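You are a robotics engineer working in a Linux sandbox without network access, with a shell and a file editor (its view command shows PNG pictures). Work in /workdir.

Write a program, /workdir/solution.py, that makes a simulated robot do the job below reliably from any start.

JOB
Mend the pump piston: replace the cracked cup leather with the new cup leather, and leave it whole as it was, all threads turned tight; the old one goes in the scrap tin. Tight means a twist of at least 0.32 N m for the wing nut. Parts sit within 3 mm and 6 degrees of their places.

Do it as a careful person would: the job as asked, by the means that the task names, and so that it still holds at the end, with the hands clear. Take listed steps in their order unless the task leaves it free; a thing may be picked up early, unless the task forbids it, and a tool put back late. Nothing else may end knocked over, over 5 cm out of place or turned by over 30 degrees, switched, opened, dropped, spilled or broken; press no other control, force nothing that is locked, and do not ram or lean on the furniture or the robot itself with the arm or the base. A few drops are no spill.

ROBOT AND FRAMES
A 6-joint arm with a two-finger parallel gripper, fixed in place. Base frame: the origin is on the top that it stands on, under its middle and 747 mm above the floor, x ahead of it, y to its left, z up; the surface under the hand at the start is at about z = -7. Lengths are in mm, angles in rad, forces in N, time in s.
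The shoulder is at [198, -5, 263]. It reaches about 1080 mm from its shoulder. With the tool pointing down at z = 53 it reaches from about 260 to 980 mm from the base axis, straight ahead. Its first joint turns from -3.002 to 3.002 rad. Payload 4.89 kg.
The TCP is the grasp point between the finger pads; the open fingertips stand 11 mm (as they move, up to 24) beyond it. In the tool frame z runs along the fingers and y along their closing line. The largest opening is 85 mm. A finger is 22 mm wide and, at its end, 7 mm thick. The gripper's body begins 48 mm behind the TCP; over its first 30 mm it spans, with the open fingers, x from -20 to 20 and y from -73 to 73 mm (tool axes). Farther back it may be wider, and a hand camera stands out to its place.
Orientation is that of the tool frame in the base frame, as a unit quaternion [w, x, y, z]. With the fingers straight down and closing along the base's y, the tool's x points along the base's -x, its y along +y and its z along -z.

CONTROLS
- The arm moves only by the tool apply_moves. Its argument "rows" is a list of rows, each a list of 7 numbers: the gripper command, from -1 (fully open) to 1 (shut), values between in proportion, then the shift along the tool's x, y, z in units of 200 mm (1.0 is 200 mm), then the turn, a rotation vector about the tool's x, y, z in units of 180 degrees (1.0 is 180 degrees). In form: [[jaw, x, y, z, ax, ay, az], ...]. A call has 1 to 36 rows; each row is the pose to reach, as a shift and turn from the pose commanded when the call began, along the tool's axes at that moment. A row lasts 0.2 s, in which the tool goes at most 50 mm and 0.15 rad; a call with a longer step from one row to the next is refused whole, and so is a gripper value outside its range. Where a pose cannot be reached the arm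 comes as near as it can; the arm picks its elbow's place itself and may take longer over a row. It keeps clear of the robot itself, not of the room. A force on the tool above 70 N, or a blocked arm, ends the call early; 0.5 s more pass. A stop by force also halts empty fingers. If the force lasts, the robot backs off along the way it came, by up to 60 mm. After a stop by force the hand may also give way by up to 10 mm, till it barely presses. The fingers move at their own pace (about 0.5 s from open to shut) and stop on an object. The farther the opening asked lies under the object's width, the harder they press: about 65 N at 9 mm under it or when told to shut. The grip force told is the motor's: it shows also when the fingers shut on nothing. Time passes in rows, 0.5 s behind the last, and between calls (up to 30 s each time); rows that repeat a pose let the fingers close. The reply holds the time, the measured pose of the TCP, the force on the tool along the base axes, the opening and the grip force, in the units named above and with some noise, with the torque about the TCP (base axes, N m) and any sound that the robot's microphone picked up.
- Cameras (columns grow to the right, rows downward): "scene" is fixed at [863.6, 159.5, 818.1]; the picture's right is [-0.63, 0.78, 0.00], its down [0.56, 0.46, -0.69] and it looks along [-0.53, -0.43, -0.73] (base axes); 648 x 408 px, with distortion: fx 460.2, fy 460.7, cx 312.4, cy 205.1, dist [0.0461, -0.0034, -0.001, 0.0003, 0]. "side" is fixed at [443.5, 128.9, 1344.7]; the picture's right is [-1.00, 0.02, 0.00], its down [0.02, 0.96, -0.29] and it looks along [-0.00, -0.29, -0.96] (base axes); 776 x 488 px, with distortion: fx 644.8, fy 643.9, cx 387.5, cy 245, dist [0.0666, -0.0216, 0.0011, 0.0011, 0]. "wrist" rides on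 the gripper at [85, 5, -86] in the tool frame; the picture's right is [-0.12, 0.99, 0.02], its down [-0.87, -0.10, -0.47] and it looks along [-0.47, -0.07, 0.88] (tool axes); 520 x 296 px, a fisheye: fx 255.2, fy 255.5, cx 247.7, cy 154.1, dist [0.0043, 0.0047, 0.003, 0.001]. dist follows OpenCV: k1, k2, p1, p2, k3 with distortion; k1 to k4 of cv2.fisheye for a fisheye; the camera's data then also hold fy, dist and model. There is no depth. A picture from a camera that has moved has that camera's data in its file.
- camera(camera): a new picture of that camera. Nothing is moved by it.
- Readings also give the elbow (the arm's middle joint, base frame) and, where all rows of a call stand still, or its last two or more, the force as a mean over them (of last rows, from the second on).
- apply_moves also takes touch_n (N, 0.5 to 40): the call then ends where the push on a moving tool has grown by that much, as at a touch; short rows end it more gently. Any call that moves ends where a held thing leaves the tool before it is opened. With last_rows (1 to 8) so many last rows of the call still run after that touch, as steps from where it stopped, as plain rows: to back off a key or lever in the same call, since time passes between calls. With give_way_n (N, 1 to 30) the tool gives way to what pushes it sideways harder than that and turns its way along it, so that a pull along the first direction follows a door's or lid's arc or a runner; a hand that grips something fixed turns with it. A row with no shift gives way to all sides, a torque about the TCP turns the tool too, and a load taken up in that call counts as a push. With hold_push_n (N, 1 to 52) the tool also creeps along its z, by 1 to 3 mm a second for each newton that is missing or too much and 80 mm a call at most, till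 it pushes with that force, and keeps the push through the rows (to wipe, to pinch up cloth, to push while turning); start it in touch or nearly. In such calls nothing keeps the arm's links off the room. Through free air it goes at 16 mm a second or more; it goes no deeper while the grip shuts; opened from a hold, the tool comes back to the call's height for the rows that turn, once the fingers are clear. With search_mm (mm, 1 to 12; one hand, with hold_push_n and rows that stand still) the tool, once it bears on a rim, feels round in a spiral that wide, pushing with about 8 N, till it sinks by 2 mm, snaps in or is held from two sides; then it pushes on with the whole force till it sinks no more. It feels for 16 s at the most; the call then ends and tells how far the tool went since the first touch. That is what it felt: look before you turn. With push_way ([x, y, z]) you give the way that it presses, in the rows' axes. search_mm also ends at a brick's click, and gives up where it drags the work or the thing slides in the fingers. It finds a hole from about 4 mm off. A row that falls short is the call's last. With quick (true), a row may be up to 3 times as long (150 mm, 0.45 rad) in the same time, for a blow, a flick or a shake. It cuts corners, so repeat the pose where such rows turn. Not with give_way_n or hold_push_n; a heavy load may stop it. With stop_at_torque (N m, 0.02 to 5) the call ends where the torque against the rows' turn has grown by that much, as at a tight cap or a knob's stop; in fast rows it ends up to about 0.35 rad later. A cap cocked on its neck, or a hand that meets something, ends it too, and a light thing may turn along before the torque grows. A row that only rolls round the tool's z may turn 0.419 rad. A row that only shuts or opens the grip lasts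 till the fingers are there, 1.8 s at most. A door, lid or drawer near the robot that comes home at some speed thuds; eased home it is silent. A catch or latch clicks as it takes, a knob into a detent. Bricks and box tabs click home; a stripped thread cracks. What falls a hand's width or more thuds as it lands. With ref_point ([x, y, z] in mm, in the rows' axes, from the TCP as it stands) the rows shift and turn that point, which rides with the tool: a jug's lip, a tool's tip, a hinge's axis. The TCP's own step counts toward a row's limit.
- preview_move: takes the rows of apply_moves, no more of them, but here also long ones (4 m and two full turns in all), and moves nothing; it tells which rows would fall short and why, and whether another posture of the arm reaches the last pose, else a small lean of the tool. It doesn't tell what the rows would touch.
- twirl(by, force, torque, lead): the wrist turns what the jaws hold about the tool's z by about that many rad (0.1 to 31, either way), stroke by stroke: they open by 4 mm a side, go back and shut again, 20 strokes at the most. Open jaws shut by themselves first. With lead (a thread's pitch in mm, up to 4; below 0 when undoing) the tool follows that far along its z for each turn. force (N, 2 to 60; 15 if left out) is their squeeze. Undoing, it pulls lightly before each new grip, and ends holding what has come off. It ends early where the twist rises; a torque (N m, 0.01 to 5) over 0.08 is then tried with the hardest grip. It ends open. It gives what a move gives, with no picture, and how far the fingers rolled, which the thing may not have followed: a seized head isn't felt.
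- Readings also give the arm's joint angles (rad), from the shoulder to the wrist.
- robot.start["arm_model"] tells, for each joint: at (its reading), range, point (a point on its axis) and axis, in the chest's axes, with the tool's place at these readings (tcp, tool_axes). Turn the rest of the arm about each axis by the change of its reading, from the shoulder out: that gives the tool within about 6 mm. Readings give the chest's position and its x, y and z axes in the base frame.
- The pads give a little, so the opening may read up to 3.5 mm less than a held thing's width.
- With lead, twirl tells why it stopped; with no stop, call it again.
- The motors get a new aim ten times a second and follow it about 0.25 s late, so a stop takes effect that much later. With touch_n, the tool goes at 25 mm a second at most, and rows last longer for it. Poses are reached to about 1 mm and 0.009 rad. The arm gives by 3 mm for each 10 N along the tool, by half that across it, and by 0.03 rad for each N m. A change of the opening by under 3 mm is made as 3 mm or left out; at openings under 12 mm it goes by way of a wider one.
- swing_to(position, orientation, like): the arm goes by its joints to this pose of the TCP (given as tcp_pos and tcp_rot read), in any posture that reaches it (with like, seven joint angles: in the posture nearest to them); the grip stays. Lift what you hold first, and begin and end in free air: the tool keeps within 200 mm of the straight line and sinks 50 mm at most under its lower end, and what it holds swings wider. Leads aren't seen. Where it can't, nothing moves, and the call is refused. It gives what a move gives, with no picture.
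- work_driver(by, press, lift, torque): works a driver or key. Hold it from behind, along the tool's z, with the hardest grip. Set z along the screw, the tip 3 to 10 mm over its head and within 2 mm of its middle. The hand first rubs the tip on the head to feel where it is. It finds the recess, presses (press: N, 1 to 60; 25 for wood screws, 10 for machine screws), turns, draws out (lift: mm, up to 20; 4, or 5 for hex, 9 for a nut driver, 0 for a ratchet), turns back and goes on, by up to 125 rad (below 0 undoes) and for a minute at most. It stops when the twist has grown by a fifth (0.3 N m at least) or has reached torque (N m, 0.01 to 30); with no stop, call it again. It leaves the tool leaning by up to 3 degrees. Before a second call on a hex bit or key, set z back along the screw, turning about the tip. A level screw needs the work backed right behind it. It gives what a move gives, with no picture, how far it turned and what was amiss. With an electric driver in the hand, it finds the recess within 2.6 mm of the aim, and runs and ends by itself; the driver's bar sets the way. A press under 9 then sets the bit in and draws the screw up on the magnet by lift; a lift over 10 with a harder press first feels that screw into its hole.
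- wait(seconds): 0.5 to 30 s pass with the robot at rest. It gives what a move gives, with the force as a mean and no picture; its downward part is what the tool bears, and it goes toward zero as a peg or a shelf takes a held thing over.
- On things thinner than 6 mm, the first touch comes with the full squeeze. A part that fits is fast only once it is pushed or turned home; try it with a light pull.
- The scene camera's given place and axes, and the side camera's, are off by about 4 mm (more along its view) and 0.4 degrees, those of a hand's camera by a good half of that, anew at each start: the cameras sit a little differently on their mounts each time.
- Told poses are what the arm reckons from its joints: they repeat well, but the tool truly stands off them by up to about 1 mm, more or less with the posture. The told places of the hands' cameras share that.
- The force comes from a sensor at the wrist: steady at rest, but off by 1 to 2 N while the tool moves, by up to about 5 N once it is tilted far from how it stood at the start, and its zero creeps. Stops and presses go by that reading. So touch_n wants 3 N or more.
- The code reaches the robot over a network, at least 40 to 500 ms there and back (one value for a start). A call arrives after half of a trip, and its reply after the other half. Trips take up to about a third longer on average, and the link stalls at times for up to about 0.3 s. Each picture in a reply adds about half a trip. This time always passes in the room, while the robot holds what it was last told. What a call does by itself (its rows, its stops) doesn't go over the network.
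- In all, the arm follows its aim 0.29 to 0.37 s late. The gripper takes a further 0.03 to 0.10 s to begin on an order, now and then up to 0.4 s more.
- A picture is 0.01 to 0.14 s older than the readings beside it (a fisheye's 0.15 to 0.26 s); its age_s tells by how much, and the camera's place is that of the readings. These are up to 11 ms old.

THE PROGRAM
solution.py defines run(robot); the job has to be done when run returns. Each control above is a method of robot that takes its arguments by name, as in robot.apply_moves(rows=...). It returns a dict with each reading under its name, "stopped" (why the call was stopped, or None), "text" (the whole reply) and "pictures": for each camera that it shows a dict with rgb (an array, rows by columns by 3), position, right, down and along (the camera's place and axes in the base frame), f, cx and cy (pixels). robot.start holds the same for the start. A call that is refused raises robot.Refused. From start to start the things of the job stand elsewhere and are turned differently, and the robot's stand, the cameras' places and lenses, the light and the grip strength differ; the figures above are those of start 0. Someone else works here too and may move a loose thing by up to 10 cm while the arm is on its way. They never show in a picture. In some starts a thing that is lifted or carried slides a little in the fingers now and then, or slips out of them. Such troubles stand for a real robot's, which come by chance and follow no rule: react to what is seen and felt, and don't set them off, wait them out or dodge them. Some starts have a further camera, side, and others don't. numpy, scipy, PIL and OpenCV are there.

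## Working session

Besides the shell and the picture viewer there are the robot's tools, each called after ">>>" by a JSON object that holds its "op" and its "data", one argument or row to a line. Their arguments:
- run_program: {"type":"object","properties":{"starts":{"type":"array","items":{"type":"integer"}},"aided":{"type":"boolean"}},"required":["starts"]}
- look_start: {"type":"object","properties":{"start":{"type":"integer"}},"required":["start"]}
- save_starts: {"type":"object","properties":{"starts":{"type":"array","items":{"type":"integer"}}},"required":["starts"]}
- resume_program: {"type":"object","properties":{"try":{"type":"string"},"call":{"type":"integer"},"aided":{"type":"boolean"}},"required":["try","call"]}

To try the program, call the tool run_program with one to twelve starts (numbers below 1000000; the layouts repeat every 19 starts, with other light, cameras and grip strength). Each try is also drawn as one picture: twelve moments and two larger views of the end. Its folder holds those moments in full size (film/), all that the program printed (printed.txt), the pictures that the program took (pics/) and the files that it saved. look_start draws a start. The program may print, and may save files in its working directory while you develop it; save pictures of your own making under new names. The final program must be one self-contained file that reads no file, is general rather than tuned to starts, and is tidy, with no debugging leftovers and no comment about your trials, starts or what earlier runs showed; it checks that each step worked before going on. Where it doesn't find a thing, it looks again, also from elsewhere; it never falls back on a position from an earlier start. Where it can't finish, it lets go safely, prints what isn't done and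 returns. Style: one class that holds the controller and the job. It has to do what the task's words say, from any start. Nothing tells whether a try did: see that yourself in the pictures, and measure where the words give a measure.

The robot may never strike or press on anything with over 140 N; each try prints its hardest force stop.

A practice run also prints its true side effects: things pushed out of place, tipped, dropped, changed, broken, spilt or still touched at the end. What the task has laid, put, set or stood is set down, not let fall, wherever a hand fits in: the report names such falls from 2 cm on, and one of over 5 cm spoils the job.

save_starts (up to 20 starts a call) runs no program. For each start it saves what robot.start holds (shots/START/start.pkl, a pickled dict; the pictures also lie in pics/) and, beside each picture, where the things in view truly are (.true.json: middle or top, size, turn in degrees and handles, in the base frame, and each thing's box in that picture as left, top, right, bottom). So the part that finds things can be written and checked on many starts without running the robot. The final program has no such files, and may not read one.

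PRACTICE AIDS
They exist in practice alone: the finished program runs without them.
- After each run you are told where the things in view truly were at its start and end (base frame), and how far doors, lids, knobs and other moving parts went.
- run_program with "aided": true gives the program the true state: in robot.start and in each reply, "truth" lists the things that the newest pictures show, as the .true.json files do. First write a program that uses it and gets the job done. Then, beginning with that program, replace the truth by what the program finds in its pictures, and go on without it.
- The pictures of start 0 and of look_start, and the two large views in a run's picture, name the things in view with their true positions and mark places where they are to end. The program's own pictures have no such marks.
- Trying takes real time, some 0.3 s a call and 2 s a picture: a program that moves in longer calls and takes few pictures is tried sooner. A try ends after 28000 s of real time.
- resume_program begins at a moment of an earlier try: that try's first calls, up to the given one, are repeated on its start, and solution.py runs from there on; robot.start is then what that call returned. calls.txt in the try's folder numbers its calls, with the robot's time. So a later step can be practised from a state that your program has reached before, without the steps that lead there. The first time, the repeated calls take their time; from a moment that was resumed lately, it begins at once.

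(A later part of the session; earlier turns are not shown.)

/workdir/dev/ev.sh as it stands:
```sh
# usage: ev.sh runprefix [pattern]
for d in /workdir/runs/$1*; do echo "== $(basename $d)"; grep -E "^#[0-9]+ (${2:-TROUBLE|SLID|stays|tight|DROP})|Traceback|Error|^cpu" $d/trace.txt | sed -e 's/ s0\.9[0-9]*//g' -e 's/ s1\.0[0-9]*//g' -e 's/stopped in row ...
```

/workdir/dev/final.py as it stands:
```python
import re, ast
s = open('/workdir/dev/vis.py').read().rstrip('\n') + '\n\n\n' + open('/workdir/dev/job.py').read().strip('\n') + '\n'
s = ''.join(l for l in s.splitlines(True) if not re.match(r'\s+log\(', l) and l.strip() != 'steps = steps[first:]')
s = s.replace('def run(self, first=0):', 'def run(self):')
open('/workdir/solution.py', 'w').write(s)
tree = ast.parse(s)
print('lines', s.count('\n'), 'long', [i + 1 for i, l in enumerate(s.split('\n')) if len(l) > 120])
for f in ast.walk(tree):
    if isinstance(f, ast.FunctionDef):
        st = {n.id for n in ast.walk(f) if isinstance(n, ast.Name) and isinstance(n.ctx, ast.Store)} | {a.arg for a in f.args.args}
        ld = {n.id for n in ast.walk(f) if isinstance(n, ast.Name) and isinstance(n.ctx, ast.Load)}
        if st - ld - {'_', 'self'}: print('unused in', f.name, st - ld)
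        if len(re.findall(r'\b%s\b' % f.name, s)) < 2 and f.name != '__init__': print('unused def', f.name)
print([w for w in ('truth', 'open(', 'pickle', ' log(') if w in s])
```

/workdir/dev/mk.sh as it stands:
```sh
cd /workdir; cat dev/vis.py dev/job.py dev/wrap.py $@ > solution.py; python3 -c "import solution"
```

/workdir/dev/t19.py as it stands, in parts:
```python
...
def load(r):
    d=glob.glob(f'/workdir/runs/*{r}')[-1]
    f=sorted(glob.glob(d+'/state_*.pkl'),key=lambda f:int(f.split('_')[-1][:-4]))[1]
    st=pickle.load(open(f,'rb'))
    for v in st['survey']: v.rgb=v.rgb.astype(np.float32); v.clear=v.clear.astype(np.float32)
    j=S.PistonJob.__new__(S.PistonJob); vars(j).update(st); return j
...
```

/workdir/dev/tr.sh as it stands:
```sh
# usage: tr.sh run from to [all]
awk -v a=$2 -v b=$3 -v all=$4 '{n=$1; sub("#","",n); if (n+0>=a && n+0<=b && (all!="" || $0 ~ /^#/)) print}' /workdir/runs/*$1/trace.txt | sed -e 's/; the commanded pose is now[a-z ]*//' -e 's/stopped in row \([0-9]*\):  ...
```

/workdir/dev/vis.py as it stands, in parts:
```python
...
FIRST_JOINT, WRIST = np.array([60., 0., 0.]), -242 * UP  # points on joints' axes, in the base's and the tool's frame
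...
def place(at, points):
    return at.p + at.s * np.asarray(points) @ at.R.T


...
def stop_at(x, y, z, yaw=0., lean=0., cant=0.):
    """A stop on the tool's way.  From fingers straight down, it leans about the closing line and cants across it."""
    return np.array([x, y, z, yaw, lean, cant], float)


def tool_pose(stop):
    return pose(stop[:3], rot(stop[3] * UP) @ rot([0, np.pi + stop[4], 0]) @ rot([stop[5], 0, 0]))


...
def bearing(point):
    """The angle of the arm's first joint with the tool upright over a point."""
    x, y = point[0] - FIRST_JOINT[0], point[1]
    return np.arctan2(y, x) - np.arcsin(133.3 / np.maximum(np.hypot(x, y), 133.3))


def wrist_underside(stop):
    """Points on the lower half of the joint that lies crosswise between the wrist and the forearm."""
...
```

```bash
cd /workdir; cp dev/final_v2.py solution.py; W=135 sh dev/ev.sh 078 "TROUBLE|DROP|grip |set down" | head -34
```

```text
== 078_start143
#4 grip valve cage [237.2 -329.0 28.3 -0.43 0.00 0.00] 0.00 0.00 | valve cage [237 -329] z-3 y-27 t0
#10 DROP toss error the arm was blocked (forearm on something outside); the commanded pose is now the measured one
#16 set down valve cage True -0.75 22.0 0.00 | valve cage [237 -328] z-3 y-34 t0
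#37 grip valve cage [237.7 -328.6 28.0 -1.97 0.00 0.00] 0.00 0.00 | valve cage [237 -328] z-3 y-34 t0
#41 DROP val  [237 -328] z-3 y-34 t0 21+20 ok
#70 grip valve cage [-1.85 -544.4 28.2 -3.65 -0.50 0.00] 3.06 0.00 | valve cage [-10 -540] z-7 y61 t90
#80 set down valve cage True 0.78 6.68 1.06 | valve cage [237 -328] z-3 y-164 t1
#86 grip valve cage [236.9 -328.9 28.5 -2.34 0.00 0.00] 0.00 0.00 | valve cage [237 -329] z-3 y-164 t0
#90 DROP val  [-10 -540] z-7 y61 t90 50+40 ok
#92 DROP toss error the arm fell short
#98 set down valve cage True -0.85 22.7 0.00 | valve cage [238 -329] z-3 y-43 t0
#119 grip valve cage [238.1 -329.1 28.2 -1.97 0.00 0.00] 0.00 0.00 | valve cage [238 -329] z-3 y-43 t0
#123 DROP val  [238 -329] z-3 y-43 t0 103+20 ok
#152 grip valve cage [-51.2 -478.4 32.1 -0.60 0.75 0.00] 4.30 228.8 | valve cage [-59 -473] z-9 y-33 t90
#161 set down valve cage True -1.08 27.9 0.00 | valve cage [230 -341] z-7 y-34 t90
#167 grip valve cage [235.0 -334.2 26.7 -2.17 -0.50 0.00] 3.04 0.00 | valve cage [230 -341] z-7 y-34 t90
#176 set down valve cage True -0.04 8.31 1.06 | valve cage [86 -749] z-3 y100 t0
#182 grip valve cage [86.8 -748.9 28.6 -2.95 0.00 0.00] 0.00 0.00 | valve cage [86 -749] z-3 y100 t0
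#186 DROP val  [-59 -473] z-9 y-33 t90 132+54 ok
#191 set down valve cage True -0.54 22.6 0.00 | valve cage [87 -748] z-3 y100 t0
cpu 49
```

```bash
cd /workdir; python3 - <<'E'
exec(open('/workdir/dev/vis.py').read())
s=stop_at(15,-476,27,.5,1.2); P=wrist_underside(s); print(P[:,2].min().round(), P[7].round(), place(tool_pose(s),WRIST).round())
for p in ((237,-328),(450,-200),(86,-749),(700,0)):
    zero=bearing(np.array(p))
    for lean in (1.06,1.3):
        print(p,lean,[int(wrist_underside(stop_at(*p,22,zero+d,lean))[:,2].min()) for d in np.linspace(-1.6,1.6,9)])
p=(450,-200); print([int(wrist_underside(stop_at(*p,22,bearing(np.array(p))+d,.75))[:,2].min()) for d in np.linspace(-2.75,2.75,9)])
E
```

```text
-16.0 [ 135. -305.  -16.] [ 213. -368.  115.]
(237, -328) 1.06 [154, 164, 168, 170, 171, 170, 168, 162, 148]
(237, -328) 1.3 [121, 124, 126, 126, 127, 126, 126, 124, 118]
(450, -200) 1.06 [148, 162, 168, 170, 171, 170, 167, 160, 142]
(450, -200) 1.3 [118, 124, 126, 126, 127, 126, 125, 123, 115]
(86, -749) 1.06 [125, 155, 166, 170, 171, 170, 166, 155, 124]
(86, -749) 1.3 [102, 121, 125, 126, 127, 126, 125, 121, 100]
(700, 0) 1.06 [132, 157, 166, 170, 171, 170, 166, 157, 129]
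(700, 0) 1.3 [108, 122, 125, 126, 127, 126, 125, 121, 105]
[83, 138, 187, 206, 211, 206, 185, 132, 82]
```

```bash
cd /workdir; python3 dev/final.py; cp solution.py dev/final_v3.py
```

```text
lines 1437 long []
[]
```

>>> {"op": "run_program", "data": {
  "starts": [1037,1038,1039,1040,1041,1042,1043,1044,1045,1055]
}}

```text
start 1037: the program ran to its end; ended at 862 s after 393 calls; force stops 1, the hardest at 94 N; side effects: none; picture: runs/079_start1037/film.png
truly, at the start (base frame, mm): piston jig middle [412.0, -277.0, 67.0], turned -45.0 degrees; piston plate middle [412.0, -277.0, 71.0], turned -45.0 degrees; cup leather middle [364.0, -104.0, -1.0], turned 84.0 degrees; brass spreader middle [412.0, -277.0, 91.0], turned -45.0 degrees; valve cage middle [412.0, -277.0, 118.0], turned -45.0 degrees; wing nut middle [412.0, -277.0, 145.0], turned -45.0 degrees; cracked cup leather middle [412.0, -277.0, 83.0], turned -45.0 degrees; scrap tin top [618.0, -407.0, -4.0], turned -42.0 degrees; frog game leaflet middle [480.0, 214.0, 123.0], turned -41.0 degrees
truly, at the end (base frame, mm): piston jig middle [404.0, -271.0, 67.0], turned -47.0 degrees; piston plate middle [404.0, -272.0, 71.0], turned -47.0 degrees; cup leather middle [404.0, -272.0, 83.0], turned 50.0 degrees; brass spreader middle [404.0, -271.0, 91.0], turned -18.0 degrees; valve cage middle [404.0, -271.0, 118.0], turned -17.0 degrees; wing nut middle [404.0, -271.0, 144.0], turned 105.0 degrees; cracked cup leather middle [620.0, -405.0, 3.0], turned -72.0 degrees; scrap tin top [618.0, -407.0, -4.0], turned -42.0 degrees; spares board middle [263.0, -89.0, -4.0], turned -38.0 degrees; scrap tin middle [618.0, -407.0, 7.0], turned -42.0 degrees

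start 1038: the program ran to its end; ended at 690 s after 327 calls; force stops 0; side effects: none; picture: runs/079_start1038/film.png
truly, at the start (base frame, mm): piston jig middle [253.0, -448.0, 78.0], turned -59.0 degrees; piston plate middle [253.0, -448.0, 82.0], turned -59.0 degrees; cup leather middle [319.0, -198.0, 16.0], turned 150.0 degrees; brass spreader middle [253.0, -448.0, 104.0], turned -59.0 degrees; valve cage middle [253.0, -448.0, 131.0], turned -59.0 degrees; wing nut middle [253.0, -448.0, 159.0], turned -59.0 degrees; cracked cup leather middle [253.0, -448.0, 95.0], turned -59.0 degrees; scrap tin top [262.0, -684.0, 4.0], turned -85.0 degrees; frog game leaflet middle [619.0, -223.0, 129.0], turned -97.0 degrees; spares board middle [300.0, -212.0, 4.0], turned -103.0 degrees
truly, at the end (base frame, mm): piston jig middle [251.0, -446.0, 78.0], turned -59.0 degrees; piston plate middle [251.0, -446.0, 82.0], turned -61.0 degrees; cup leather middle [250.0, -445.0, 95.0], turned 149.0 degrees; brass spreader middle [251.0, -446.0, 103.0], turned -91.0 degrees; valve cage middle [251.0, -446.0, 131.0], turned -61.0 degrees; wing nut middle [251.0, -446.0, 159.0], turned -170.0 degrees; cracked cup leather middle [260.0, -684.0, 12.0], turned -98.0 degrees; scrap tin top [262.0, -684.0, 4.0], turned -85.0 degrees; scrap tin middle [262.0, -684.0, 15.0], turned -85.0 degrees; spares board middle [300.0, -212.0, 4.0], turned -103.0 degrees; pump piston leaflet middle [504.0, -718.0, 129.0], turned -84.0 degrees

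start 1039: the program ran to its end; ended at 731 s after 334 calls; force stops 0; side effects: none; picture: runs/079_start1039/film.png
truly, at the start (base frame, mm): piston jig middle [501.0, -296.0, 76.0], turned -134.0 degrees; piston plate middle [501.0, -296.0, 80.0], turned -134.0 degrees; cup leather middle [679.0, -173.0, 15.0], turned 43.0 degrees; brass spreader middle [501.0, -296.0, 101.0], turned -134.0 degrees; valve cage middle [501.0, -296.0, 129.0], turned -134.0 degrees; wing nut middle [501.0, -296.0, 156.0], turned -134.0 degrees; cracked cup leather middle [501.0, -296.0, 93.0], turned -134.0 degrees; scrap tin top [317.0, -227.0, 3.0], turned -141.0 degrees
truly, at the end (base frame, mm): piston jig middle [498.0, -294.0, 76.0], turned -135.0 degrees; piston plate middle [498.0, -295.0, 80.0], turned -136.0 degrees; cup leather middle [498.0, -294.0, 92.0], turned 13.0 degrees; brass spreader middle [498.0, -294.0, 101.0], turned -127.0 degrees; valve cage middle [498.0, -294.0, 129.0], turned -143.0 degrees; wing nut middle [498.0, -294.0, 156.0], turned 74.0 degrees; cracked cup leather middle [317.0, -227.0, 11.0], turned -79.0 degrees; scrap tin top [317.0, -227.0, 3.0], turned -141.0 degrees; scrap tin middle [317.0, -227.0, 15.0], turned -141.0 degrees; spares board middle [688.0, -193.0, 3.0], turned 157.0 degrees; pump piston leaflet middle [304.0, -592.0, 132.0], turned -172.0 degrees

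start 1040: the program ran to its end; ended at 873 s after 396 calls; force stops 0; side effects: none; picture: runs/079_start1040/film.png
truly, at the start (base frame, mm): piston jig middle [431.0, -372.0, 77.0], turned 113.0 degrees; piston plate middle [431.0, -372.0, 80.0], turned 113.0 degrees; cup leather middle [609.0, -338.0, 15.0], turned 92.0 degrees; brass spreader middle [431.0, -372.0, 102.0], turned 113.0 degrees; valve cage middle [431.0, -372.0, 129.0], turned 113.0 degrees; wing nut middle [431.0, -372.0, 156.0], turned 113.0 degrees; cracked cup leather middle [431.0, -372.0, 93.0], turned 113.0 degrees; scrap tin top [169.0, -334.0, 3.0], turned 151.0 degrees; pump piston leaflet middle [232.0, -580.0, 126.0], turned 180.0 degrees; scrap tin middle [169.0, -334.0, 15.0], turned 151.0 degrees
truly, at the end (base frame, mm): piston jig middle [427.0, -371.0, 77.0], turned 113.0 degrees; piston plate middle [427.0, -371.0, 80.0], turned 112.0 degrees; cup leather middle [427.0, -371.0, 93.0], turned 61.0 degrees; brass spreader middle [428.0, -371.0, 101.0], turned 112.0 degrees; valve cage middle [428.0, -370.0, 129.0], turned 142.0 degrees; wing nut middle [427.0, -371.0, 156.0], turned 34.0 degrees; cracked cup leather middle [166.0, -337.0, 11.0], turned 112.0 degrees; scrap tin top [169.0, -335.0, 3.0], turned 151.0 degrees; spares board middle [590.0, -383.0, 3.0], turned -166.0 degrees; pump piston leaflet middle [232.0, -580.0, 126.0], turned 180.0 degrees; scrap tin middle [169.0, -335.0, 15.0], turned 151.0 degrees

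start 1041: the program ran to its end; ended at 752 s after 357 calls; force stops 0; side effects: none; picture: runs/079_start1041/film.png
truly, at the start (base frame, mm): piston jig middle [447.0, -414.0, 75.0], turned 155.0 degrees; piston plate middle [447.0, -414.0, 78.0], turned 155.0 degrees; cup leather middle [673.0, -250.0, 13.0], turned 28.0 degrees; brass spreader middle [447.0, -414.0, 100.0], turned 155.0 degrees; valve cage middle [447.0, -414.0, 127.0], turned 155.0 degrees; wing nut middle [447.0, -414.0, 155.0], turned 155.0 degrees; cracked cup leather middle [447.0, -414.0, 91.0], turned 155.0 degrees; scrap tin top [187.0, -276.0, 0.0], turned 172.0 degrees; spares board middle [684.0, -279.0, 1.0], turned -158.0 degrees
truly, at the end (base frame, mm): piston jig middle [450.0, -415.0, 75.0], turned 154.0 degrees; piston plate middle [450.0, -416.0, 78.0], turned 154.0 degrees; cup leather middle [450.0, -415.0, 91.0], turned -4.0 degrees; brass spreader middle [450.0, -415.0, 99.0], turned 154.0 degrees; valve cage middle [450.0, -415.0, 127.0], turned -176.0 degrees; wing nut middle [450.0, -415.0, 154.0], turned 91.0 degrees; cracked cup leather middle [188.0, -277.0, 8.0], turned 175.0 degrees; scrap tin top [187.0, -276.0, 0.0], turned 172.0 degrees; frog game leaflet middle [690.0, -637.0, 127.0], turned 180.0 degrees; spares board middle [684.0, -280.0, 1.0], turned -158.0 degrees; scrap tin middle [187.0, -276.0, 11.0], turned 172.0 degrees

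start 1042: the program ran to its end; ended at 881 s after 360 calls; force stops 0; side effects: none; picture: runs/079_start1042/film.png
truly, at the start (base frame, mm): piston jig middle [485.0, -176.0, 71.0], turned 179.0 degrees; piston plate middle [485.0, -176.0, 74.0], turned 179.0 degrees; cup leather middle [780.0, -326.0, 8.0], turned 16.0 degrees; brass spreader middle [485.0, -176.0, 96.0], turned 179.0 degrees; valve cage middle [485.0, -176.0, 123.0], turned 179.0 degrees; wing nut middle [485.0, -176.0, 151.0], turned 179.0 degrees; cracked cup leather middle [485.0, -176.0, 87.0], turned 179.0 degrees; scrap tin top [254.0, -306.0, -3.0], turned -175.0 degrees; spares board middle [733.0, -266.0, -3.0], turned 171.0 degrees
truly, at the end (base frame, mm): piston jig middle [485.0, -172.0, 71.0], turned 178.0 degrees; piston plate middle [485.0, -172.0, 74.0], turned 178.0 degrees; cup leather middle [485.0, -171.0, 87.0], turned -18.0 degrees; brass spreader middle [484.0, -171.0, 95.0], turned 148.0 degrees; valve cage middle [485.0, -171.0, 123.0], turned 177.0 degrees; wing nut middle [485.0, -172.0, 151.0], turned 44.0 degrees; cracked cup leather middle [253.0, -307.0, 5.0], turned -172.0 degrees; scrap tin top [254.0, -306.0, -3.0], turned -175.0 degrees; scrap tin middle [254.0, -306.0, 8.0], turned -175.0 degrees; spares board middle [733.0, -266.0, -3.0], turned 172.0 degrees

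start 1043: the program ran to its end; ended at 838 s after 363 calls; force stops 0; side effects: none; picture: runs/079_start1043/film.png
truly, at the start (base frame, mm): piston jig middle [533.0, -278.0, 73.0], turned -150.0 degrees; piston plate middle [533.0, -278.0, 76.0], turned -150.0 degrees; cup leather middle [725.0, -230.0, 12.0], turned -89.0 degrees; brass spreader middle [533.0, -278.0, 98.0], turned -150.0 degrees; valve cage middle [533.0, -278.0, 125.0], turned -150.0 degrees; wing nut middle [533.0, -278.0, 152.0], turned -150.0 degrees; cracked cup leather middle [533.0, -278.0, 89.0], turned -150.0 degrees; scrap tin top [320.0, -301.0, -1.0], turned -176.0 degrees
truly, at the end (base frame, mm): piston jig middle [532.0, -275.0, 73.0], turned -152.0 degrees; cup leather middle [532.0, -275.0, 89.0], turned -91.0 degrees; brass spreader middle [532.0, -275.0, 97.0], turned 178.0 degrees; valve cage middle [532.0, -275.0, 125.0], turned -151.0 degrees; wing nut middle [532.0, -275.0, 152.0], turned 156.0 degrees; cracked cup leather middle [321.0, -301.0, 7.0], turned -128.0 degrees; scrap tin top [320.0, -301.0, -1.0], turned -176.0 degrees; spares board middle [700.0, -167.0, 0.0], turned 159.0 degrees; scrap tin middle [320.0, -301.0, 10.0], turned -176.0 degrees

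start 1044: the program ran to its end; ended at 741 s after 355 calls; force stops 0; side effects: none; picture: runs/079_start1044/film.png
truly, at the start (base frame, mm): piston jig middle [196.0, 512.0, 73.0], turned -52.0 degrees; piston plate middle [196.0, 512.0, 76.0], turned -52.0 degrees; cup leather middle [216.0, 665.0, 15.0], turned 179.0 degrees; brass spreader middle [196.0, 512.0, 97.0], turned -52.0 degrees; valve cage middle [196.0, 512.0, 123.0], turned -52.0 degrees; wing nut middle [196.0, 512.0, 150.0], turned -52.0 degrees; cracked cup leather middle [196.0, 512.0, 88.0], turned -52.0 degrees; scrap tin top [261.0, 270.0, 2.0], turned -84.0 degrees; scrap tin middle [261.0, 270.0, 13.0], turned -84.0 degrees; pump piston leaflet middle [512.0, 184.0, 134.0], turned -93.0 degrees
truly, at the end (base frame, mm): piston jig middle [194.0, 510.0, 73.0], turned -53.0 degrees; piston plate middle [194.0, 510.0, 76.0], turned -54.0 degrees; cup leather middle [194.0, 511.0, 88.0], turned 149.0 degrees; brass spreader middle [193.0, 510.0, 97.0], turned -53.0 degrees; valve cage middle [194.0, 511.0, 123.0], turned -23.0 degrees; wing nut middle [194.0, 510.0, 149.0], turned -100.0 degrees; cracked cup leather middle [263.0, 267.0, 10.0], turned -46.0 degrees; scrap tin top [261.0, 270.0, 2.0], turned -84.0 degrees; spares board middle [185.0, 681.0, 3.0], turned -93.0 degrees; scrap tin middle [261.0, 270.0, 13.0], turned -84.0 degrees

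start 1045: the program ran to its end; ended at 755 s after 373 calls; force stops 0; side effects: none; picture: runs/079_start1045/film.png
truly, at the start (base frame, mm): piston jig middle [516.0, -309.0, 70.0], turned 141.0 degrees; piston plate middle [516.0, -309.0, 74.0], turned 141.0 degrees; cup leather middle [686.0, -249.0, 10.0], turned 169.0 degrees; brass spreader middle [516.0, -309.0, 95.0], turned 141.0 degrees; valve cage middle [516.0, -309.0, 122.0], turned 141.0 degrees; wing nut middle [516.0, -309.0, 149.0], turned 141.0 degrees; cracked cup leather middle [516.0, -309.0, 86.0], turned 141.0 degrees; scrap tin top [289.0, -255.0, -3.0], turned 163.0 degrees; scrap tin middle [289.0, -255.0, 8.0], turned 163.0 degrees
truly, at the end (base frame, mm): piston jig middle [512.0, -316.0, 70.0], turned 139.0 degrees; piston plate middle [512.0, -316.0, 74.0], turned 140.0 degrees; cup leather middle [512.0, -316.0, 86.0], turned -165.0 degrees; brass spreader middle [512.0, -316.0, 95.0], turned 164.0 degrees; valve cage middle [512.0, -316.0, 122.0], turned 109.0 degrees; wing nut middle [512.0, -316.0, 149.0], turned 109.0 degrees; cracked cup leather middle [288.0, -258.0, 5.0], turned 137.0 degrees; scrap tin top [289.0, -255.0, -3.0], turned 163.0 degrees; pump piston leaflet middle [324.0, -544.0, 137.0], turned -175.0 degrees; spares board middle [729.0, -259.0, -2.0], turned -150.0 degrees; scrap tin middle [289.0, -255.0, 8.0], turned 163.0 degrees; frog game leaflet middle [803.0, -514.0, 137.0], turned -174.0 degrees

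start 1055: the program ran to its end; ended at 820 s after 383 calls; force stops 0; side effects: none; picture: runs/079_start1055/film.png
truly, at the start (base frame, mm): piston jig middle [167.0, -489.0, 75.0], turned -27.0 degrees; piston plate middle [167.0, -489.0, 78.0], turned -27.0 degrees; cup leather middle [310.0, -220.0, 5.0], turned 157.0 degrees; brass spreader middle [167.0, -489.0, 100.0], turned -27.0 degrees; valve cage middle [167.0, -489.0, 127.0], turned -27.0 degrees; wing nut middle [167.0, -489.0, 155.0], turned -27.0 degrees; cracked cup leather middle [167.0, -489.0, 91.0], turned -27.0 degrees; scrap tin top [237.0, -748.0, 2.0], turned -74.0 degrees; scrap tin middle [237.0, -748.0, 13.0], turned -74.0 degrees; spares board middle [198.0, -206.0, 2.0], turned 97.0 degrees; pump piston leaflet middle [522.0, -635.0, 121.0], turned -106.0 degrees
truly, at the end (base frame, mm): piston jig middle [166.0, -488.0, 75.0], turned -28.0 degrees; piston plate middle [166.0, -489.0, 78.0], turned -28.0 degrees; cup leather middle [166.0, -489.0, 91.0], turned 167.0 degrees; brass spreader middle [166.0, -489.0, 100.0], turned -28.0 degrees; valve cage middle [166.0, -488.0, 127.0], turned -29.0 degrees; wing nut middle [166.0, -488.0, 154.0], turned 44.0 degrees; cracked cup leather middle [235.0, -749.0, 9.0], turned -36.0 degrees; scrap tin top [237.0, -749.0, 2.0], turned -74.0 degrees; scrap tin middle [237.0, -749.0, 13.0], turned -74.0 degrees; spares board middle [198.0, -206.0, 2.0], turned 97.0 degrees
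```

```bash
cd /workdir; cmp solution.py dev/final_v3.py && echo same; cat runs/079*/printed.txt | head; python3 - <<'E'
import json,glob
import numpy as np
for f in sorted(glob.glob('/workdir/runs/079_start1037/pics/*wrist.json'))[7:]:
    d=json.load(open(f)); print(f.split('/')[-1][:3], np.round(d['position']).astype(int).tolist(), end='; ')
E
ls runs/079_start1037; grep -v -E "apply_moves$|camera$" runs/079_start1037/calls.txt | head -5
python3 - <<'E'
import glob,cv2,numpy as np
ims=[]
for d in sorted(glob.glob('/workdir/runs/079*')):
    im=cv2.imread(d+'/film.png')[618:982,640:]
    im=cv2.resize(im,(480,273),interpolation=cv2.INTER_AREA); cv2.putText(im,d[-4:],(5,265),0,.7,(255,255,255),2); ims.append(im)
ims+=[ims[0]*0]*2
cv2.imwrite('/workdir/my/end079.png',np.vstack([np.hstack(ims[i:i+3]) for i in range(0,12,3)]))
E
```

```text
same
019 [397, -200, 286]; 022 [488, -260, 286]; 025 [436, -202, 287]; 027 [387, -350, 286]; 046 [342, -242, 283]; 049 [482, -310, 283]; 101 [380, -456, 152]; 109 [335, -287, 284]; 111 [489, -266, 283]; 121 [391, -374, 152]; 128 [440, -204, 284]; 130 [382, -348, 283]; 145 [346, -235, 284]; 147 [477, -317, 283]; 149 [413, -198, 283]; 151 [408, -354, 283]; 159 [374, -206, 254]; 163 [204, -256, 160]; 170 [393, -200, 283]; 173 [429, -351, 283]; 180 [388, -349, 239]; 184 [570, -467, 385]; 186 [572, -464, 155]; 193 [572, -465, 386]; 195 [292, -131, 173]; 197 [396, -32, 173]; 206 [400, -197, 284]; 208 [418, -352, 284]; 211 [291, -72, 172]; 213 [435, -75, 172]; 220 [381, -201, 270]; 228 [391, -198, 283]; 230 [427, -350, 283]; 233 [166, -303, 171]; 235 [310, -289, 171]; 241 [411, -197, 279]; 249 [411, -196, 283]; 251 [406, -352, 284]; 253 [283, -444, 172]; 255 [418, -393, 172]; 262 [430, -198, 274]; 269 [430, -198, 283]; 272 [385, -347, 284];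 274 [381, -423, 172]; 276 [525, -409, 172]; 284 [417, -349, 274]; 294 [402, -195, 284]; 296 [413, -350, 284]; 300 [389, -196, 283]; 302 [424, -348, 284]; 334 [389, -195, 283]; 336 [424, -347, 283]; 361 [420, -194, 284]; 363 [392, -347, 284]; 398 [416, -194, 284]; 400 [392, -348, 284]; 439 [385, -194, 284]; 441 [420, -346, 284]; calls.txt
film
film.png
pics
printed.txt
solution.py
```

View /workdir/my/end079.png

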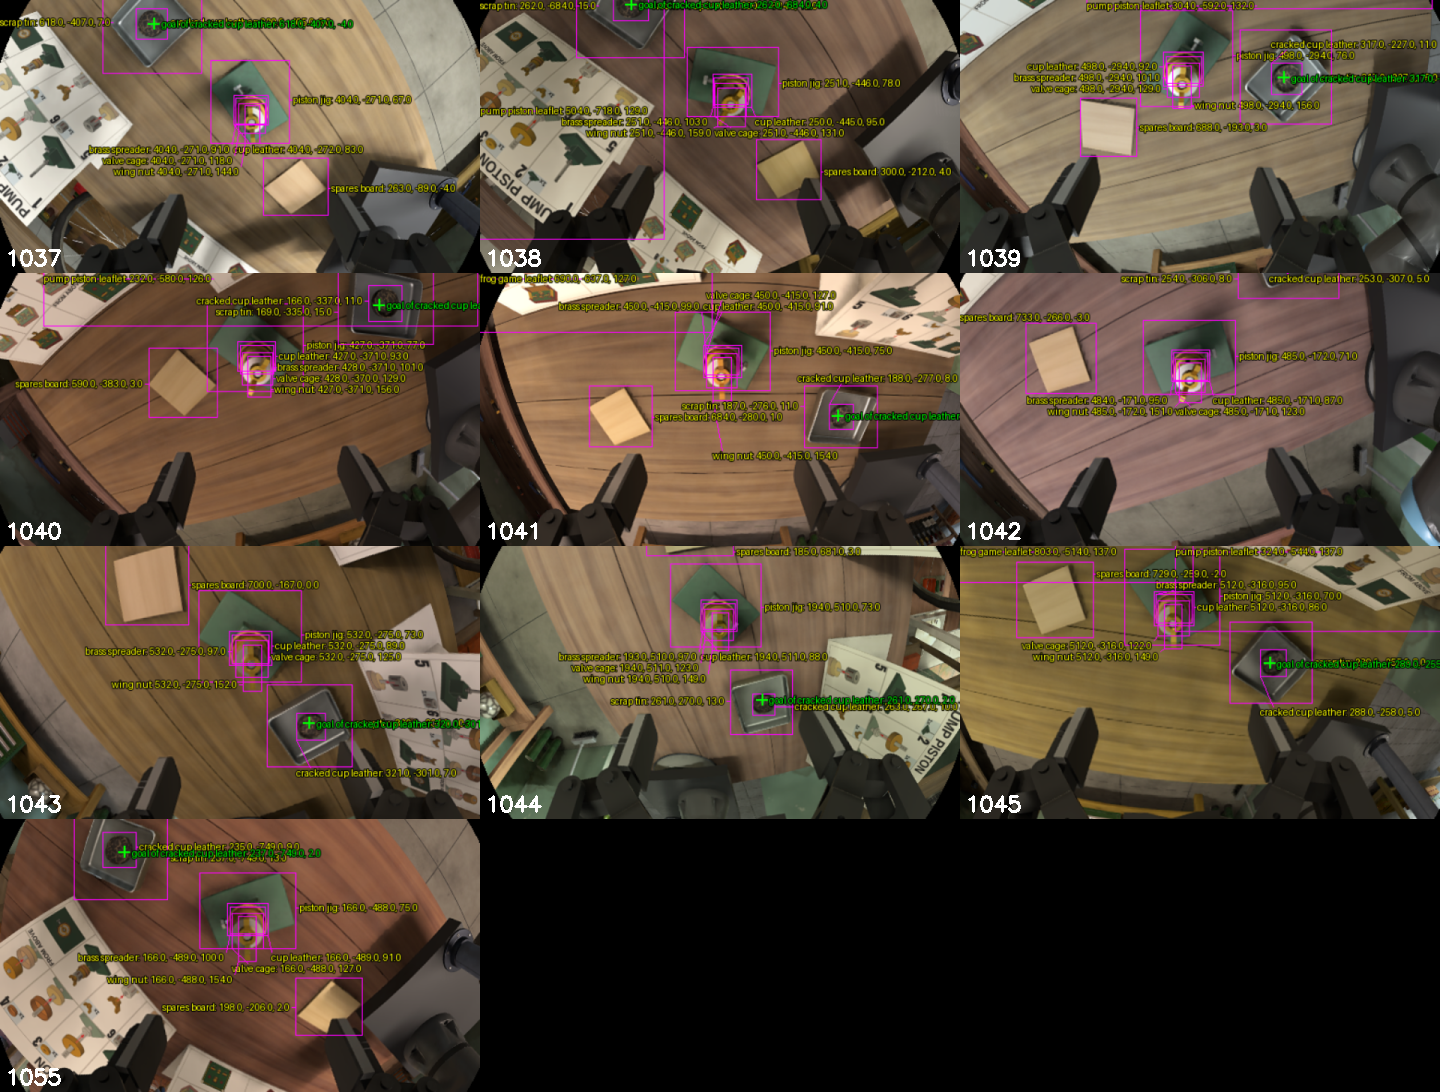

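```bash
cd /workdir; sh dev/mk.sh; python3 - <<'E'
L=[l.split() for l in open('/workdir/runs/079_start1037/calls.txt')]
t=[0]+[float(l[1]) for l in L]
print(' '.join('%s:%.1f%s'%(l[0],t[i+1]-t[i],'c' if l[3]=='camera' else '') for i,l in enumerate(L) if 104<i<132))
E
W=150 sh dev/tr.sh 072_start132 98 117 all | grep -v "^#.*\(see\|held\|closed\)"
```

```text
106:1.6 107:2.8 108:1.2 109:1.5 110:1.3 111:1.6 112:3.9 113:1.5 114:0.2c 115:3.0 116:0.2c 117:3.6 118:0.3c 119:2.9 120:0.2c 121:3.9 122:1.2 123:2.5 124:2.5 125:1.7 126:3.0 127:0.2c 128:2.1 129:5.6 130:0.2c 131:1.5 132:3.7
   99 t252 travel r9 p[196.7 512.1 202.3] y-237.7 j-1.08 F[-0.48 0.66 0.05] T[-0.09 -0.10 0.00] w85.2 g0  
   100 t254 grip_on_rod r2 p[196.7 512.1 202.3] y-237.7 j-1.08 F[-0.58 0.66 0.06] T[-0.07 -0.10 0.00] w85.2 g0  
   101 t257 travel r7 p[196.9 512.5 133.7] y-237.7 j-1.08 F[0.00 0.40 1.00] T[-0.06 0.00 0.02] w62.4 g0  
   102 t259 grip r8 p[196.5 512.1 122.1] y-237.7 j-1.08 F[0.30 1.10 0.20] T[-0.15 0.03 0.01] w62.4 g0  
   103 t261 grip r3 p[196.6 512.1 122.4] y-237.7 j-1.08 F[-0.18 1.37 0.36] T[-0.14 -0.05 0.01] w44.0 g65  
   104 t264 lifts_alone r2 p[196.9 512.2 173.2] y-237.7 j-1.08 F[0.00 0.60 -2.60] T[-0.08 -0.02 0.00] w44.0 g65  
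#105 stays spr 53.9 26.0
   106 t266 let_go r2 p[196.9 512.2 173.2] y-237.7 j-1.08 F[-0.04 0.52 -2.45] T[-0.08 -0.04 -0.01] w44.0 g64  
   107 t275 let_go r36 p[196.9 512.4 137.5] y-237.7 j-1.08 F[-0.60 1.00 -2.00] T[-0.13 -0.08 0.03] w44.0 g64  
   108 t280 let_go r36 p[197.1 512.5 122.3] y-237.7 j-1.08 F[-0.20 1.10 -1.00] T[-0.15 -0.04 0.02] w44.0 g65 stopped in row 19: the force on the tool 
   109 t281 release r2 p[197.2 512.6 122.5] y-237.7 j-1.08 F[-0.15 0.97 0.44] T[-0.13 0.00 0.02] w58.0 g0  
   110 t283 rise r5 p[196.9 512.3 214.9] y-237.7 j-1.08 F[0.09 0.45 0.16] T[-0.11 0.04 0.00] w58.0 g0  
   111 t286 travel r8 p[196.9 512.3 142.6] y-237.7 j-1.08 F[-0.40 1.00 0.60] T[-0.12 -0.05 0.02] w74.0 g0  
   112 t288 shear r5 p[192.9 510.2 117.8] y-237.8 j-1.03 F[0.10 1.00 0.10] T[-0.13 0.02 -0.02] w74.0 g0  
   113 t296 shear r8 p[196.8 511.8 142.4] y-237.7 j-1.08 F[0.20 0.30 -1.00] T[-0.02 0.01 -0.01] w74.4 g0  
#113 TROUBLE the spreader clings to the part under it spreader | spreader [197 511] z85 y-46 t0
   114 t297 let_go r2 p[196.9 511.9 142.3] y-237.7 j-1.08 F[0.18 0.48 -0.89] T[-0.09 0.02 0.00] w74.4 g0  
   115 t299 let_go r1 p[196.9 511.9 142.3] y-237.7 j-1.08 F[0.13 0.48 -0.89] T[-0.02 0.04 0.00] w82.4 g0  
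   116 t301 rise r5 p[196.9 512.2 215.1] y-237.7 j-1.08 F[-0.05 0.38 0.00] T[-0.05 0.02 0.00] w82.4 g0  
   117 t305 travel r13 p[196.6 512.3 202.3] y62.3 j-0.03 F[-0.32 1.11 0.06] T[-0.20 -0.05 0.02] w85.2 g0  
```

>>> {"op": "run_program", "data": {
  "starts": [1037],
  "aided": true
}}

```text
start 1037: the program ran to its end; ended at 831 s after 383 calls; force stops 0; side effects: none; picture: runs/080_start1037/film.png
truly, at the start (base frame, mm): piston jig middle [412.0, -277.0, 67.0], turned -45.0 degrees; piston plate middle [412.0, -277.0, 71.0], turned -45.0 degrees; cup leather middle [364.0, -104.0, -1.0], turned 84.0 degrees; brass spreader middle [412.0, -277.0, 91.0], turned -45.0 degrees; valve cage middle [412.0, -277.0, 118.0], turned -45.0 degrees; wing nut middle [412.0, -277.0, 145.0], turned -45.0 degrees; cracked cup leather middle [412.0, -277.0, 83.0], turned -45.0 degrees; scrap tin top [618.0, -407.0, -4.0], turned -42.0 degrees; frog game leaflet middle [480.0, 214.0, 123.0], turned -41.0 degrees
truly, at the end (base frame, mm): piston jig middle [412.0, -274.0, 67.0], turned -47.0 degrees; piston plate middle [411.0, -274.0, 71.0], turned -47.0 degrees; cup leather middle [412.0, -274.0, 83.0], turned 82.0 degrees; brass spreader middle [411.0, -273.0, 91.0], turned 12.0 degrees; valve cage middle [411.0, -273.0, 118.0], turned -75.0 degrees; wing nut middle [412.0, -274.0, 144.0], turned -76.0 degrees; cracked cup leather middle [617.0, -409.0, 3.0], turned 16.0 degrees; scrap tin top [618.0, -407.0, -4.0], turned -42.0 degrees; spares board middle [267.0, -87.0, -4.0], turned -44.0 degrees; scrap tin middle [618.0, -407.0, 7.0], turned -42.0 degrees
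```

```bash
cd /workdir; cp dev/final_v3.py solution.py; W=170 sh dev/ev.sh 080 "TROUBLE|SLID|tight"
```

```text
== 080_start1037
#94 TROUBLE the held thing left the tool; the commanded pose is now the measured one valve cage | valve cage [411 -277] z104 y-43 t0
#298 tight [0.03 0.02 0.04] 20 [0.03 0.04 0.02 0.02 0.02 0.02 0.02 0.03 0.03 0.03 0.02 0.04] | piston jig [412 -275] z-8 y-45 t0 | wing nut [412 -275] z133 y-133 t0
#336 tight [0.05 0.04 0.05] 25 [0.06 0.05 0.05 0.03 0.03 0.06 0.06 0.05 0.04 0.05 0.07 0.04] | piston jig [412 -274] z-8 y-45 t0 | wing nut [412 -274] z132 y47 t0
#374 tight [0.05 0.05 0.05] 25 [0.10 0.12 0.14 0.19 0.25 0.28 0.36 0.44 0.53 0.60 0.76 0.84] | piston jig [412 -274] z-8 y-47 t0 | wing nut [412 -274] z132 y-76 t0
cpu 27
```

```bash
cd /workdir; python3 - <<'E'
L=[l.split() for l in open('/workdir/runs/079_start1037/calls.txt')]
t=[0]+[float(l[1]) for l in L]
print([int(l[0]) for l in L if l[3]=='camera'])
for a,b in ((18,40),(94,114),(246,330)):
    print(' '.join('%s:%.1f%s'%(l[0],t[i+1]-t[i],'c' if l[3]=='camera' else '') for i,l in enumerate(L) if a<i<b))
import cv2,numpy as np,glob
ims=[]
for n in (25,46,109,128,145,149,170,206,228,249,269,294,300,334,361,398):
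    im=cv2.imread('/workdir/runs/079_start1037/pics/%03d_wrist.png'%n)[40:240,150:350].copy(); cv2.putText(im,str(n),(3,15),0,.5,(255,255,255),1); ims.append(im)
cv2.imwrite('/workdir/my/m1037.png',np.vstack([np.hstack(ims[:8]),np.hstack(ims[8:])]))
E
```

```text
[4, 6, 8, 10, 12, 14, 16, 18, 20, 22, 36, 38, 77, 83, 85, 93, 99, 101, 114, 116, 118, 120, 127, 130, 137, 139, 146, 149, 151, 157, 159, 161, 169, 171, 173, 175, 181, 189, 191, 193, 195, 201, 208, 210, 212, 214, 220, 227, 229, 231, 233, 240, 250, 252, 255, 257, 286, 288, 312, 314, 348, 350, 387, 389]
20:0.2c 21:3.0 22:0.2c 23:4.0 24:5.1 25:1.3 26:1.6 27:2.5 28:1.7 29:1.4 30:1.5 31:1.5 32:1.4 33:2.9 34:1.5 35:2.7 36:0.2c 37:3.0 38:0.2c 39:3.2 40:1.2
96:1.5 97:1.6 98:4.1 99:0.2c 100:3.0 101:0.2c 102:3.0 103:1.3 104:2.5 105:2.4 106:1.6 107:2.8 108:1.2 109:1.5 110:1.3 111:1.6 112:3.9 113:1.5 114:0.2c
248:1.5 249:3.1 250:0.2c 251:3.0 252:0.2c 253:6.4 254:1.5 255:0.2c 256:3.0 257:0.2c 258:3.5 259:1.3 260:2.3 261:3.3 262:1.6 263:2.6 264:4.1 265:4.4 266:4.0 267:4.3 268:4.5 269:4.2 270:4.1 271:4.3 272:4.3 273:4.2 274:4.1 275:5.2 276:4.0 277:4.3 278:4.1 279:4.2 280:4.1 281:1.8 282:1.1 283:1.6 284:3.1 285:1.4 286:0.2c 287:3.0 288:0.2c 289:6.4 290:4.4 291:1.2 292:1.7 293:2.5 294:1.7 295:1.4 296:1.5 297:1.5 298:1.5 299:1.7 300:1.4 301:1.7 302:1.5 303:1.4 304:1.5 305:1.5 306:1.4 307:1.5 308:1.5 309:2.8 310:1.5 311:2.7 312:0.2c 313:3.0 314:0.2c 315:3.7 316:4.6 317:1.3 318:1.7 319:2.4 320:1.7 321:1.4 322:1.5 323:1.4 324:1.5 325:1.5 326:1.5 327:1.4 328:1.5 329:1.5 330:1.4
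```

View /workdir/my/m1037.png

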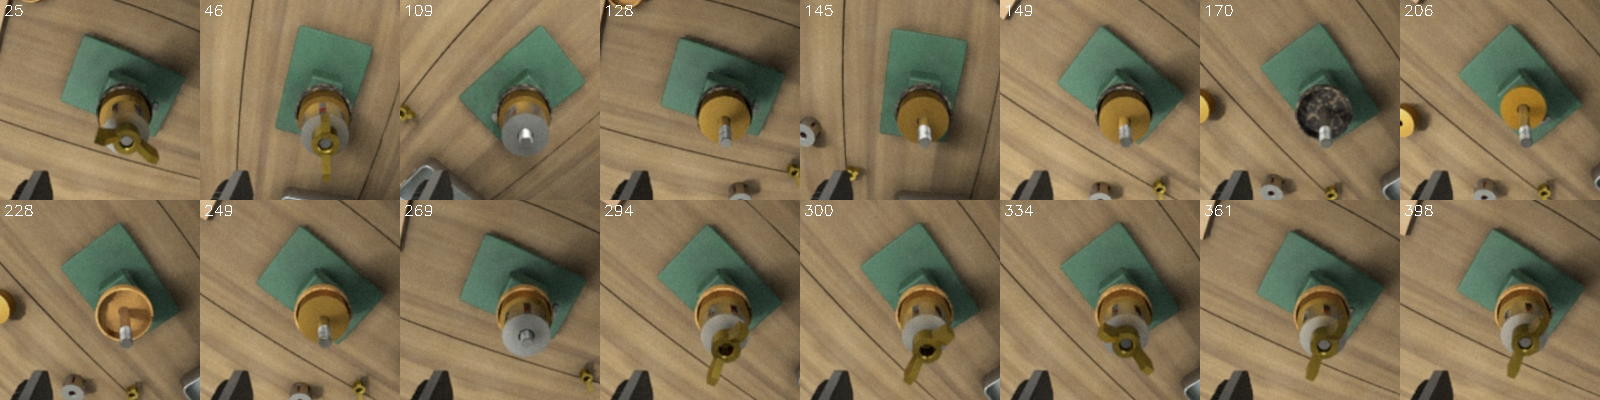

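```bash
cd /workdir; printf 'def run(robot):\n    print(robot.start["stopped"]); print(robot.start["text"][:500])\n' > solution.py
```

```text
(no output)
```

>>> {"op": "resume_program", "data": {
  "try": "079_start1037",
  "call": 107,
  "aided": true
}}

```text
start 1037: the program ran to its end; ended at 249 s after 0 calls; force stops 0; side effects: none; picture: runs/081_start1037/film.png
truly, at the start (base frame, mm): piston jig middle [412.0, -277.0, 67.0], turned -45.0 degrees; piston plate middle [412.0, -277.0, 71.0], turned -45.0 degrees; cup leather middle [364.0, -104.0, -1.0], turned 84.0 degrees; brass spreader middle [412.0, -277.0, 91.0], turned -45.0 degrees; valve cage middle [412.0, -277.0, 118.0], turned -45.0 degrees; wing nut middle [412.0, -277.0, 145.0], turned -45.0 degrees; cracked cup leather middle [412.0, -277.0, 83.0], turned -45.0 degrees; scrap tin top [618.0, -407.0, -4.0], turned -42.0 degrees; frog game leaflet middle [480.0, 214.0, 123.0], turned -41.0 degrees
truly, at the end (base frame, mm): piston jig middle [411.0, -276.0, 67.0], turned -45.0 degrees; piston plate middle [411.0, -276.0, 71.0], turned -45.0 degrees; cup leather middle [364.0, -104.0, -1.0], turned 84.0 degrees; brass spreader middle [411.0, -277.0, 91.0], turned -45.0 degrees; valve cage middle [362.0, -446.0, 6.0], turned -45.0 degrees; wing nut middle [457.0, -446.0, 4.0], turned -84.0 degrees; cracked cup leather middle [411.0, -275.0, 83.0], turned -45.0 degrees; scrap tin top [618.0, -407.0, -4.0], turned -42.0 degrees; spares board middle [267.0, -87.0, -4.0], turned -44.0 degrees; scrap tin middle [618.0, -407.0, 7.0], turned -42.0 degrees
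stopped in row 2: the held thing left the tool; the commanded pose is now the measured one
time_s: 248.6
tcp_pos: [410.8, -275.6, 167.9]
tcp_rot: [0.0, -0.056, 0.998, 0.001]
force: [0.4, 0.7, 0.0]
wrist_torque: [-0.08, 0.06, 0.0]
gripper_width: 34.3
finger_force: 0.1
joint angles: [-0.97, 0.11, 0.0, 2.239, 2.347, 1.571, -1.082]
elbow: [92.0, -35.1, 685.1]
joints allow a turn about the tool's z of: [4.014, -1.92]
chest position: [-0.0, -0.0, 262.8]
chest axes: [[1.0, 0.0, 0.0], [0.0, 1.0, 0.0], [0.0, 0.0, 1.0]]
stopped in row 2: the held thing left the tool; the commanded pose is now t
```

```bash
cd /workdir; cp dev/final_v3.py solution.py
```

```text
(no output)
```

```bash
cd /workdir; printf 'def run(robot):\n    s = robot.start\n    print(s.get("stopped"), s.get("tcp_pos"), s.get("force"))\n' > solution.py; python3 - <<'E'
for run,spans in (('079',((38,94),(126,250),(330,394))),):
    L=[l.split() for l in open('/workdir/runs/%s_start1037/calls.txt'%run)]
    t=[0]+[float(l[1]) for l in L]
    for a,b in spans:
        print(' '.join('[%s]'%l[0] if l[3]=='camera' else '%.1f'%(t[i+1]-t[i]) for i,l in enumerate(L) if a<=i<b))
E
grep -h "changed by" runs/072*/trace.txt | awk '{print $3}' | sort | uniq -c
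```

```text
3.2 1.2 2.3 3.2 1.7 2.6 1.3 4.1 2.6 4.1 2.8 4.0 2.9 4.1 2.6 4.1 2.6 4.1 2.7 4.1 2.6 4.1 2.7 1.7 1.0 4.1 2.7 1.6 1.1 4.1 2.6 1.7 1.1 4.0 2.7 1.7 1.4 5.5 [77] 1.5 3.7 1.5 1.6 4.1 [83] 3.0 [85] 4.0 1.3 2.7 3.7 1.6 3.0 5.5 [93] 1.6
[127] 2.1 5.6 [130] 1.5 3.7 1.5 1.7 4.1 1.4 [137] 2.9 [139] 3.2 1.2 2.7 2.6 2.4 2.9 [146] 2.4 7.3 [149] 5.6 [151] 1.5 4.3 1.5 1.7 3.0 [157] 5.6 [159] 2.6 [161] 3.5 2.6 1.1 1.3 1.3 2.5 3.7 [169] 2.9 [171] 6.4 [173] 2.5 [175] 6.4 2.7 1.7 1.6 5.7 [181] 1.4 1.6 3.3 4.7 1.5 2.4 1.5 [189] 3.0 [191] 6.5 [193] 2.6 [195] 4.2 2.5 1.6 1.8 5.4 [201] 1.4 1.7 3.2 4.7 1.6 2.5 [208] 3.0 [210] 5.2 [212] 2.5 [214] 3.2 3.7 1.6 1.7 5.4 [220] 1.4 1.7 3.3 3.6 1.4 2.3 [227] 3.0 [229] 5.3 [231] 2.6 [233] 3.9 3.3 1.9 1.6 5.9 3.9 [240] 2.5 2.4 5.9 4.2 1.0 1.7 1.1 1.5 3.1 [250]
1.5 1.5 1.5 1.5 1.4 1.5 1.4 1.5 1.4 1.5 1.7 1.5 1.4 1.5 2.9 1.4 2.7 [348] 2.9 [350] 3.6 4.4 1.2 1.7 2.5 1.7 1.5 1.4 1.5 1.5 1.5 1.5 1.4 1.5 1.5 1.4 1.5 1.4 1.5 1.5 1.4 1.5 1.5 1.5 1.4 1.5 1.5 1.4 1.5 1.5 1.5 1.4 2.9 1.5 2.4 1.5 [387] 3.0 [389] 1.8 1.0 1.5 1.9
     46 feel_down
```

>>> {"op": "resume_program", "data": {
  "try": "079_start1037",
  "call": 393,
  "aided": true
}}

```text
start 1037: the program ran to its end; ended at 865 s after 0 calls; force stops 1, the hardest at 79 N; side effects: none; picture: runs/082_start1037/film.png
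truly, at the start (base frame, mm): piston jig middle [412.0, -277.0, 67.0], turned -45.0 degrees; piston plate middle [412.0, -277.0, 71.0], turned -45.0 degrees; cup leather middle [364.0, -104.0, -1.0], turned 84.0 degrees; brass spreader middle [412.0, -277.0, 91.0], turned -45.0 degrees; valve cage middle [412.0, -277.0, 118.0], turned -45.0 degrees; wing nut middle [412.0, -277.0, 145.0], turned -45.0 degrees; cracked cup leather middle [412.0, -277.0, 83.0], turned -45.0 degrees; scrap tin top [618.0, -407.0, -4.0], turned -42.0 degrees; frog game leaflet middle [480.0, 214.0, 123.0], turned -41.0 degrees
truly, at the end (base frame, mm): piston jig middle [404.0, -270.0, 67.0], turned -47.0 degrees; piston plate middle [404.0, -271.0, 71.0], turned -47.0 degrees; cup leather middle [405.0, -271.0, 83.0], turned 51.0 degrees; brass spreader middle [404.0, -271.0, 91.0], turned -18.0 degrees; valve cage middle [404.0, -271.0, 118.0], turned -17.0 degrees; wing nut middle [404.0, -270.0, 145.0], turned 104.0 degrees; cracked cup leather middle [620.0, -405.0, 3.0], turned -67.0 degrees; scrap tin top [618.0, -408.0, -4.0], turned -42.0 degrees; spares board middle [264.0, -86.0, -4.0], turned -42.0 degrees; scrap tin middle [618.0, -408.0, 7.0], turned -42.0 degrees
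None [404.1, -269.6, 321.7] [0.3, 0.1, -0.7]
```

```bash
cd /workdir; cp solution.py dev/peek.py; cp dev/final_v3.py solution.py
```

```text
(no output)
```

```bash
cd /workdir; printf 'def run(robot):\n    s = robot.start\n    print(s.get("stopped"), s.get("tcp_pos"), s.get("force"), s.get("gripper_width"))\n' > solution.py; python3 - <<'E'
import cv2,numpy as np
ims=[cv2.imread('/workdir/runs/079_start1037/pics/%03d_wrist.png'%n)[:,60:460] for n in (195,197,211)]
cv2.imwrite('/workdir/my/m1037b.png',np.hstack(ims))
E
```

```text
(no output)
```

>>> {"op": "resume_program", "data": {
  "try": "079_start1037",
  "call": 164,
  "aided": true
}}

```text
start 1037: the program ran to its end; ended at 370 s after 0 calls; force stops 1, the hardest at 84 N; side effects: pp leather is still touched; picture: runs/083_start1037/film.png
truly, at the start (base frame, mm): piston jig middle [412.0, -277.0, 67.0], turned -45.0 degrees; piston plate middle [412.0, -277.0, 71.0], turned -45.0 degrees; cup leather middle [364.0, -104.0, -1.0], turned 84.0 degrees; brass spreader middle [412.0, -277.0, 91.0], turned -45.0 degrees; valve cage middle [412.0, -277.0, 118.0], turned -45.0 degrees; wing nut middle [412.0, -277.0, 145.0], turned -45.0 degrees; cracked cup leather middle [412.0, -277.0, 83.0], turned -45.0 degrees; scrap tin top [618.0, -407.0, -4.0], turned -42.0 degrees; frog game leaflet middle [480.0, 214.0, 123.0], turned -41.0 degrees
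truly, at the end (base frame, mm): piston jig middle [410.0, -276.0, 67.0], turned -45.0 degrees; piston plate middle [410.0, -276.0, 71.0], turned -45.0 degrees; cup leather middle [364.0, -104.0, -1.0], turned 83.0 degrees; brass spreader middle [241.0, -325.0, 4.0], turned -45.0 degrees; valve cage middle [362.0, -446.0, 6.0], turned -45.0 degrees; wing nut middle [457.0, -446.0, 4.0], turned -84.0 degrees; cracked cup leather middle [621.0, -405.0, 3.0], turned -67.0 degrees; scrap tin top [618.0, -407.0, -4.0], turned -42.0 degrees; spares board middle [264.0, -85.0, -4.0], turned -42.0 degrees; frog game leaflet middle [480.0, 214.0, 123.0], turned -41.0 degrees; scrap tin middle [618.0, -407.0, 7.0], turned -42.0 degrees
stopped in row 1: the force on the tool passed its limit at 84 N (the readings are from after the stop); the commanded pose is now the measured one [364.1, -104.1, 20.9] [0.3, -0.9, -0.8] 49.1
```

```bash
cd /workdir; cp dev/final_v3.py solution.py
```

```text
(no output)
```

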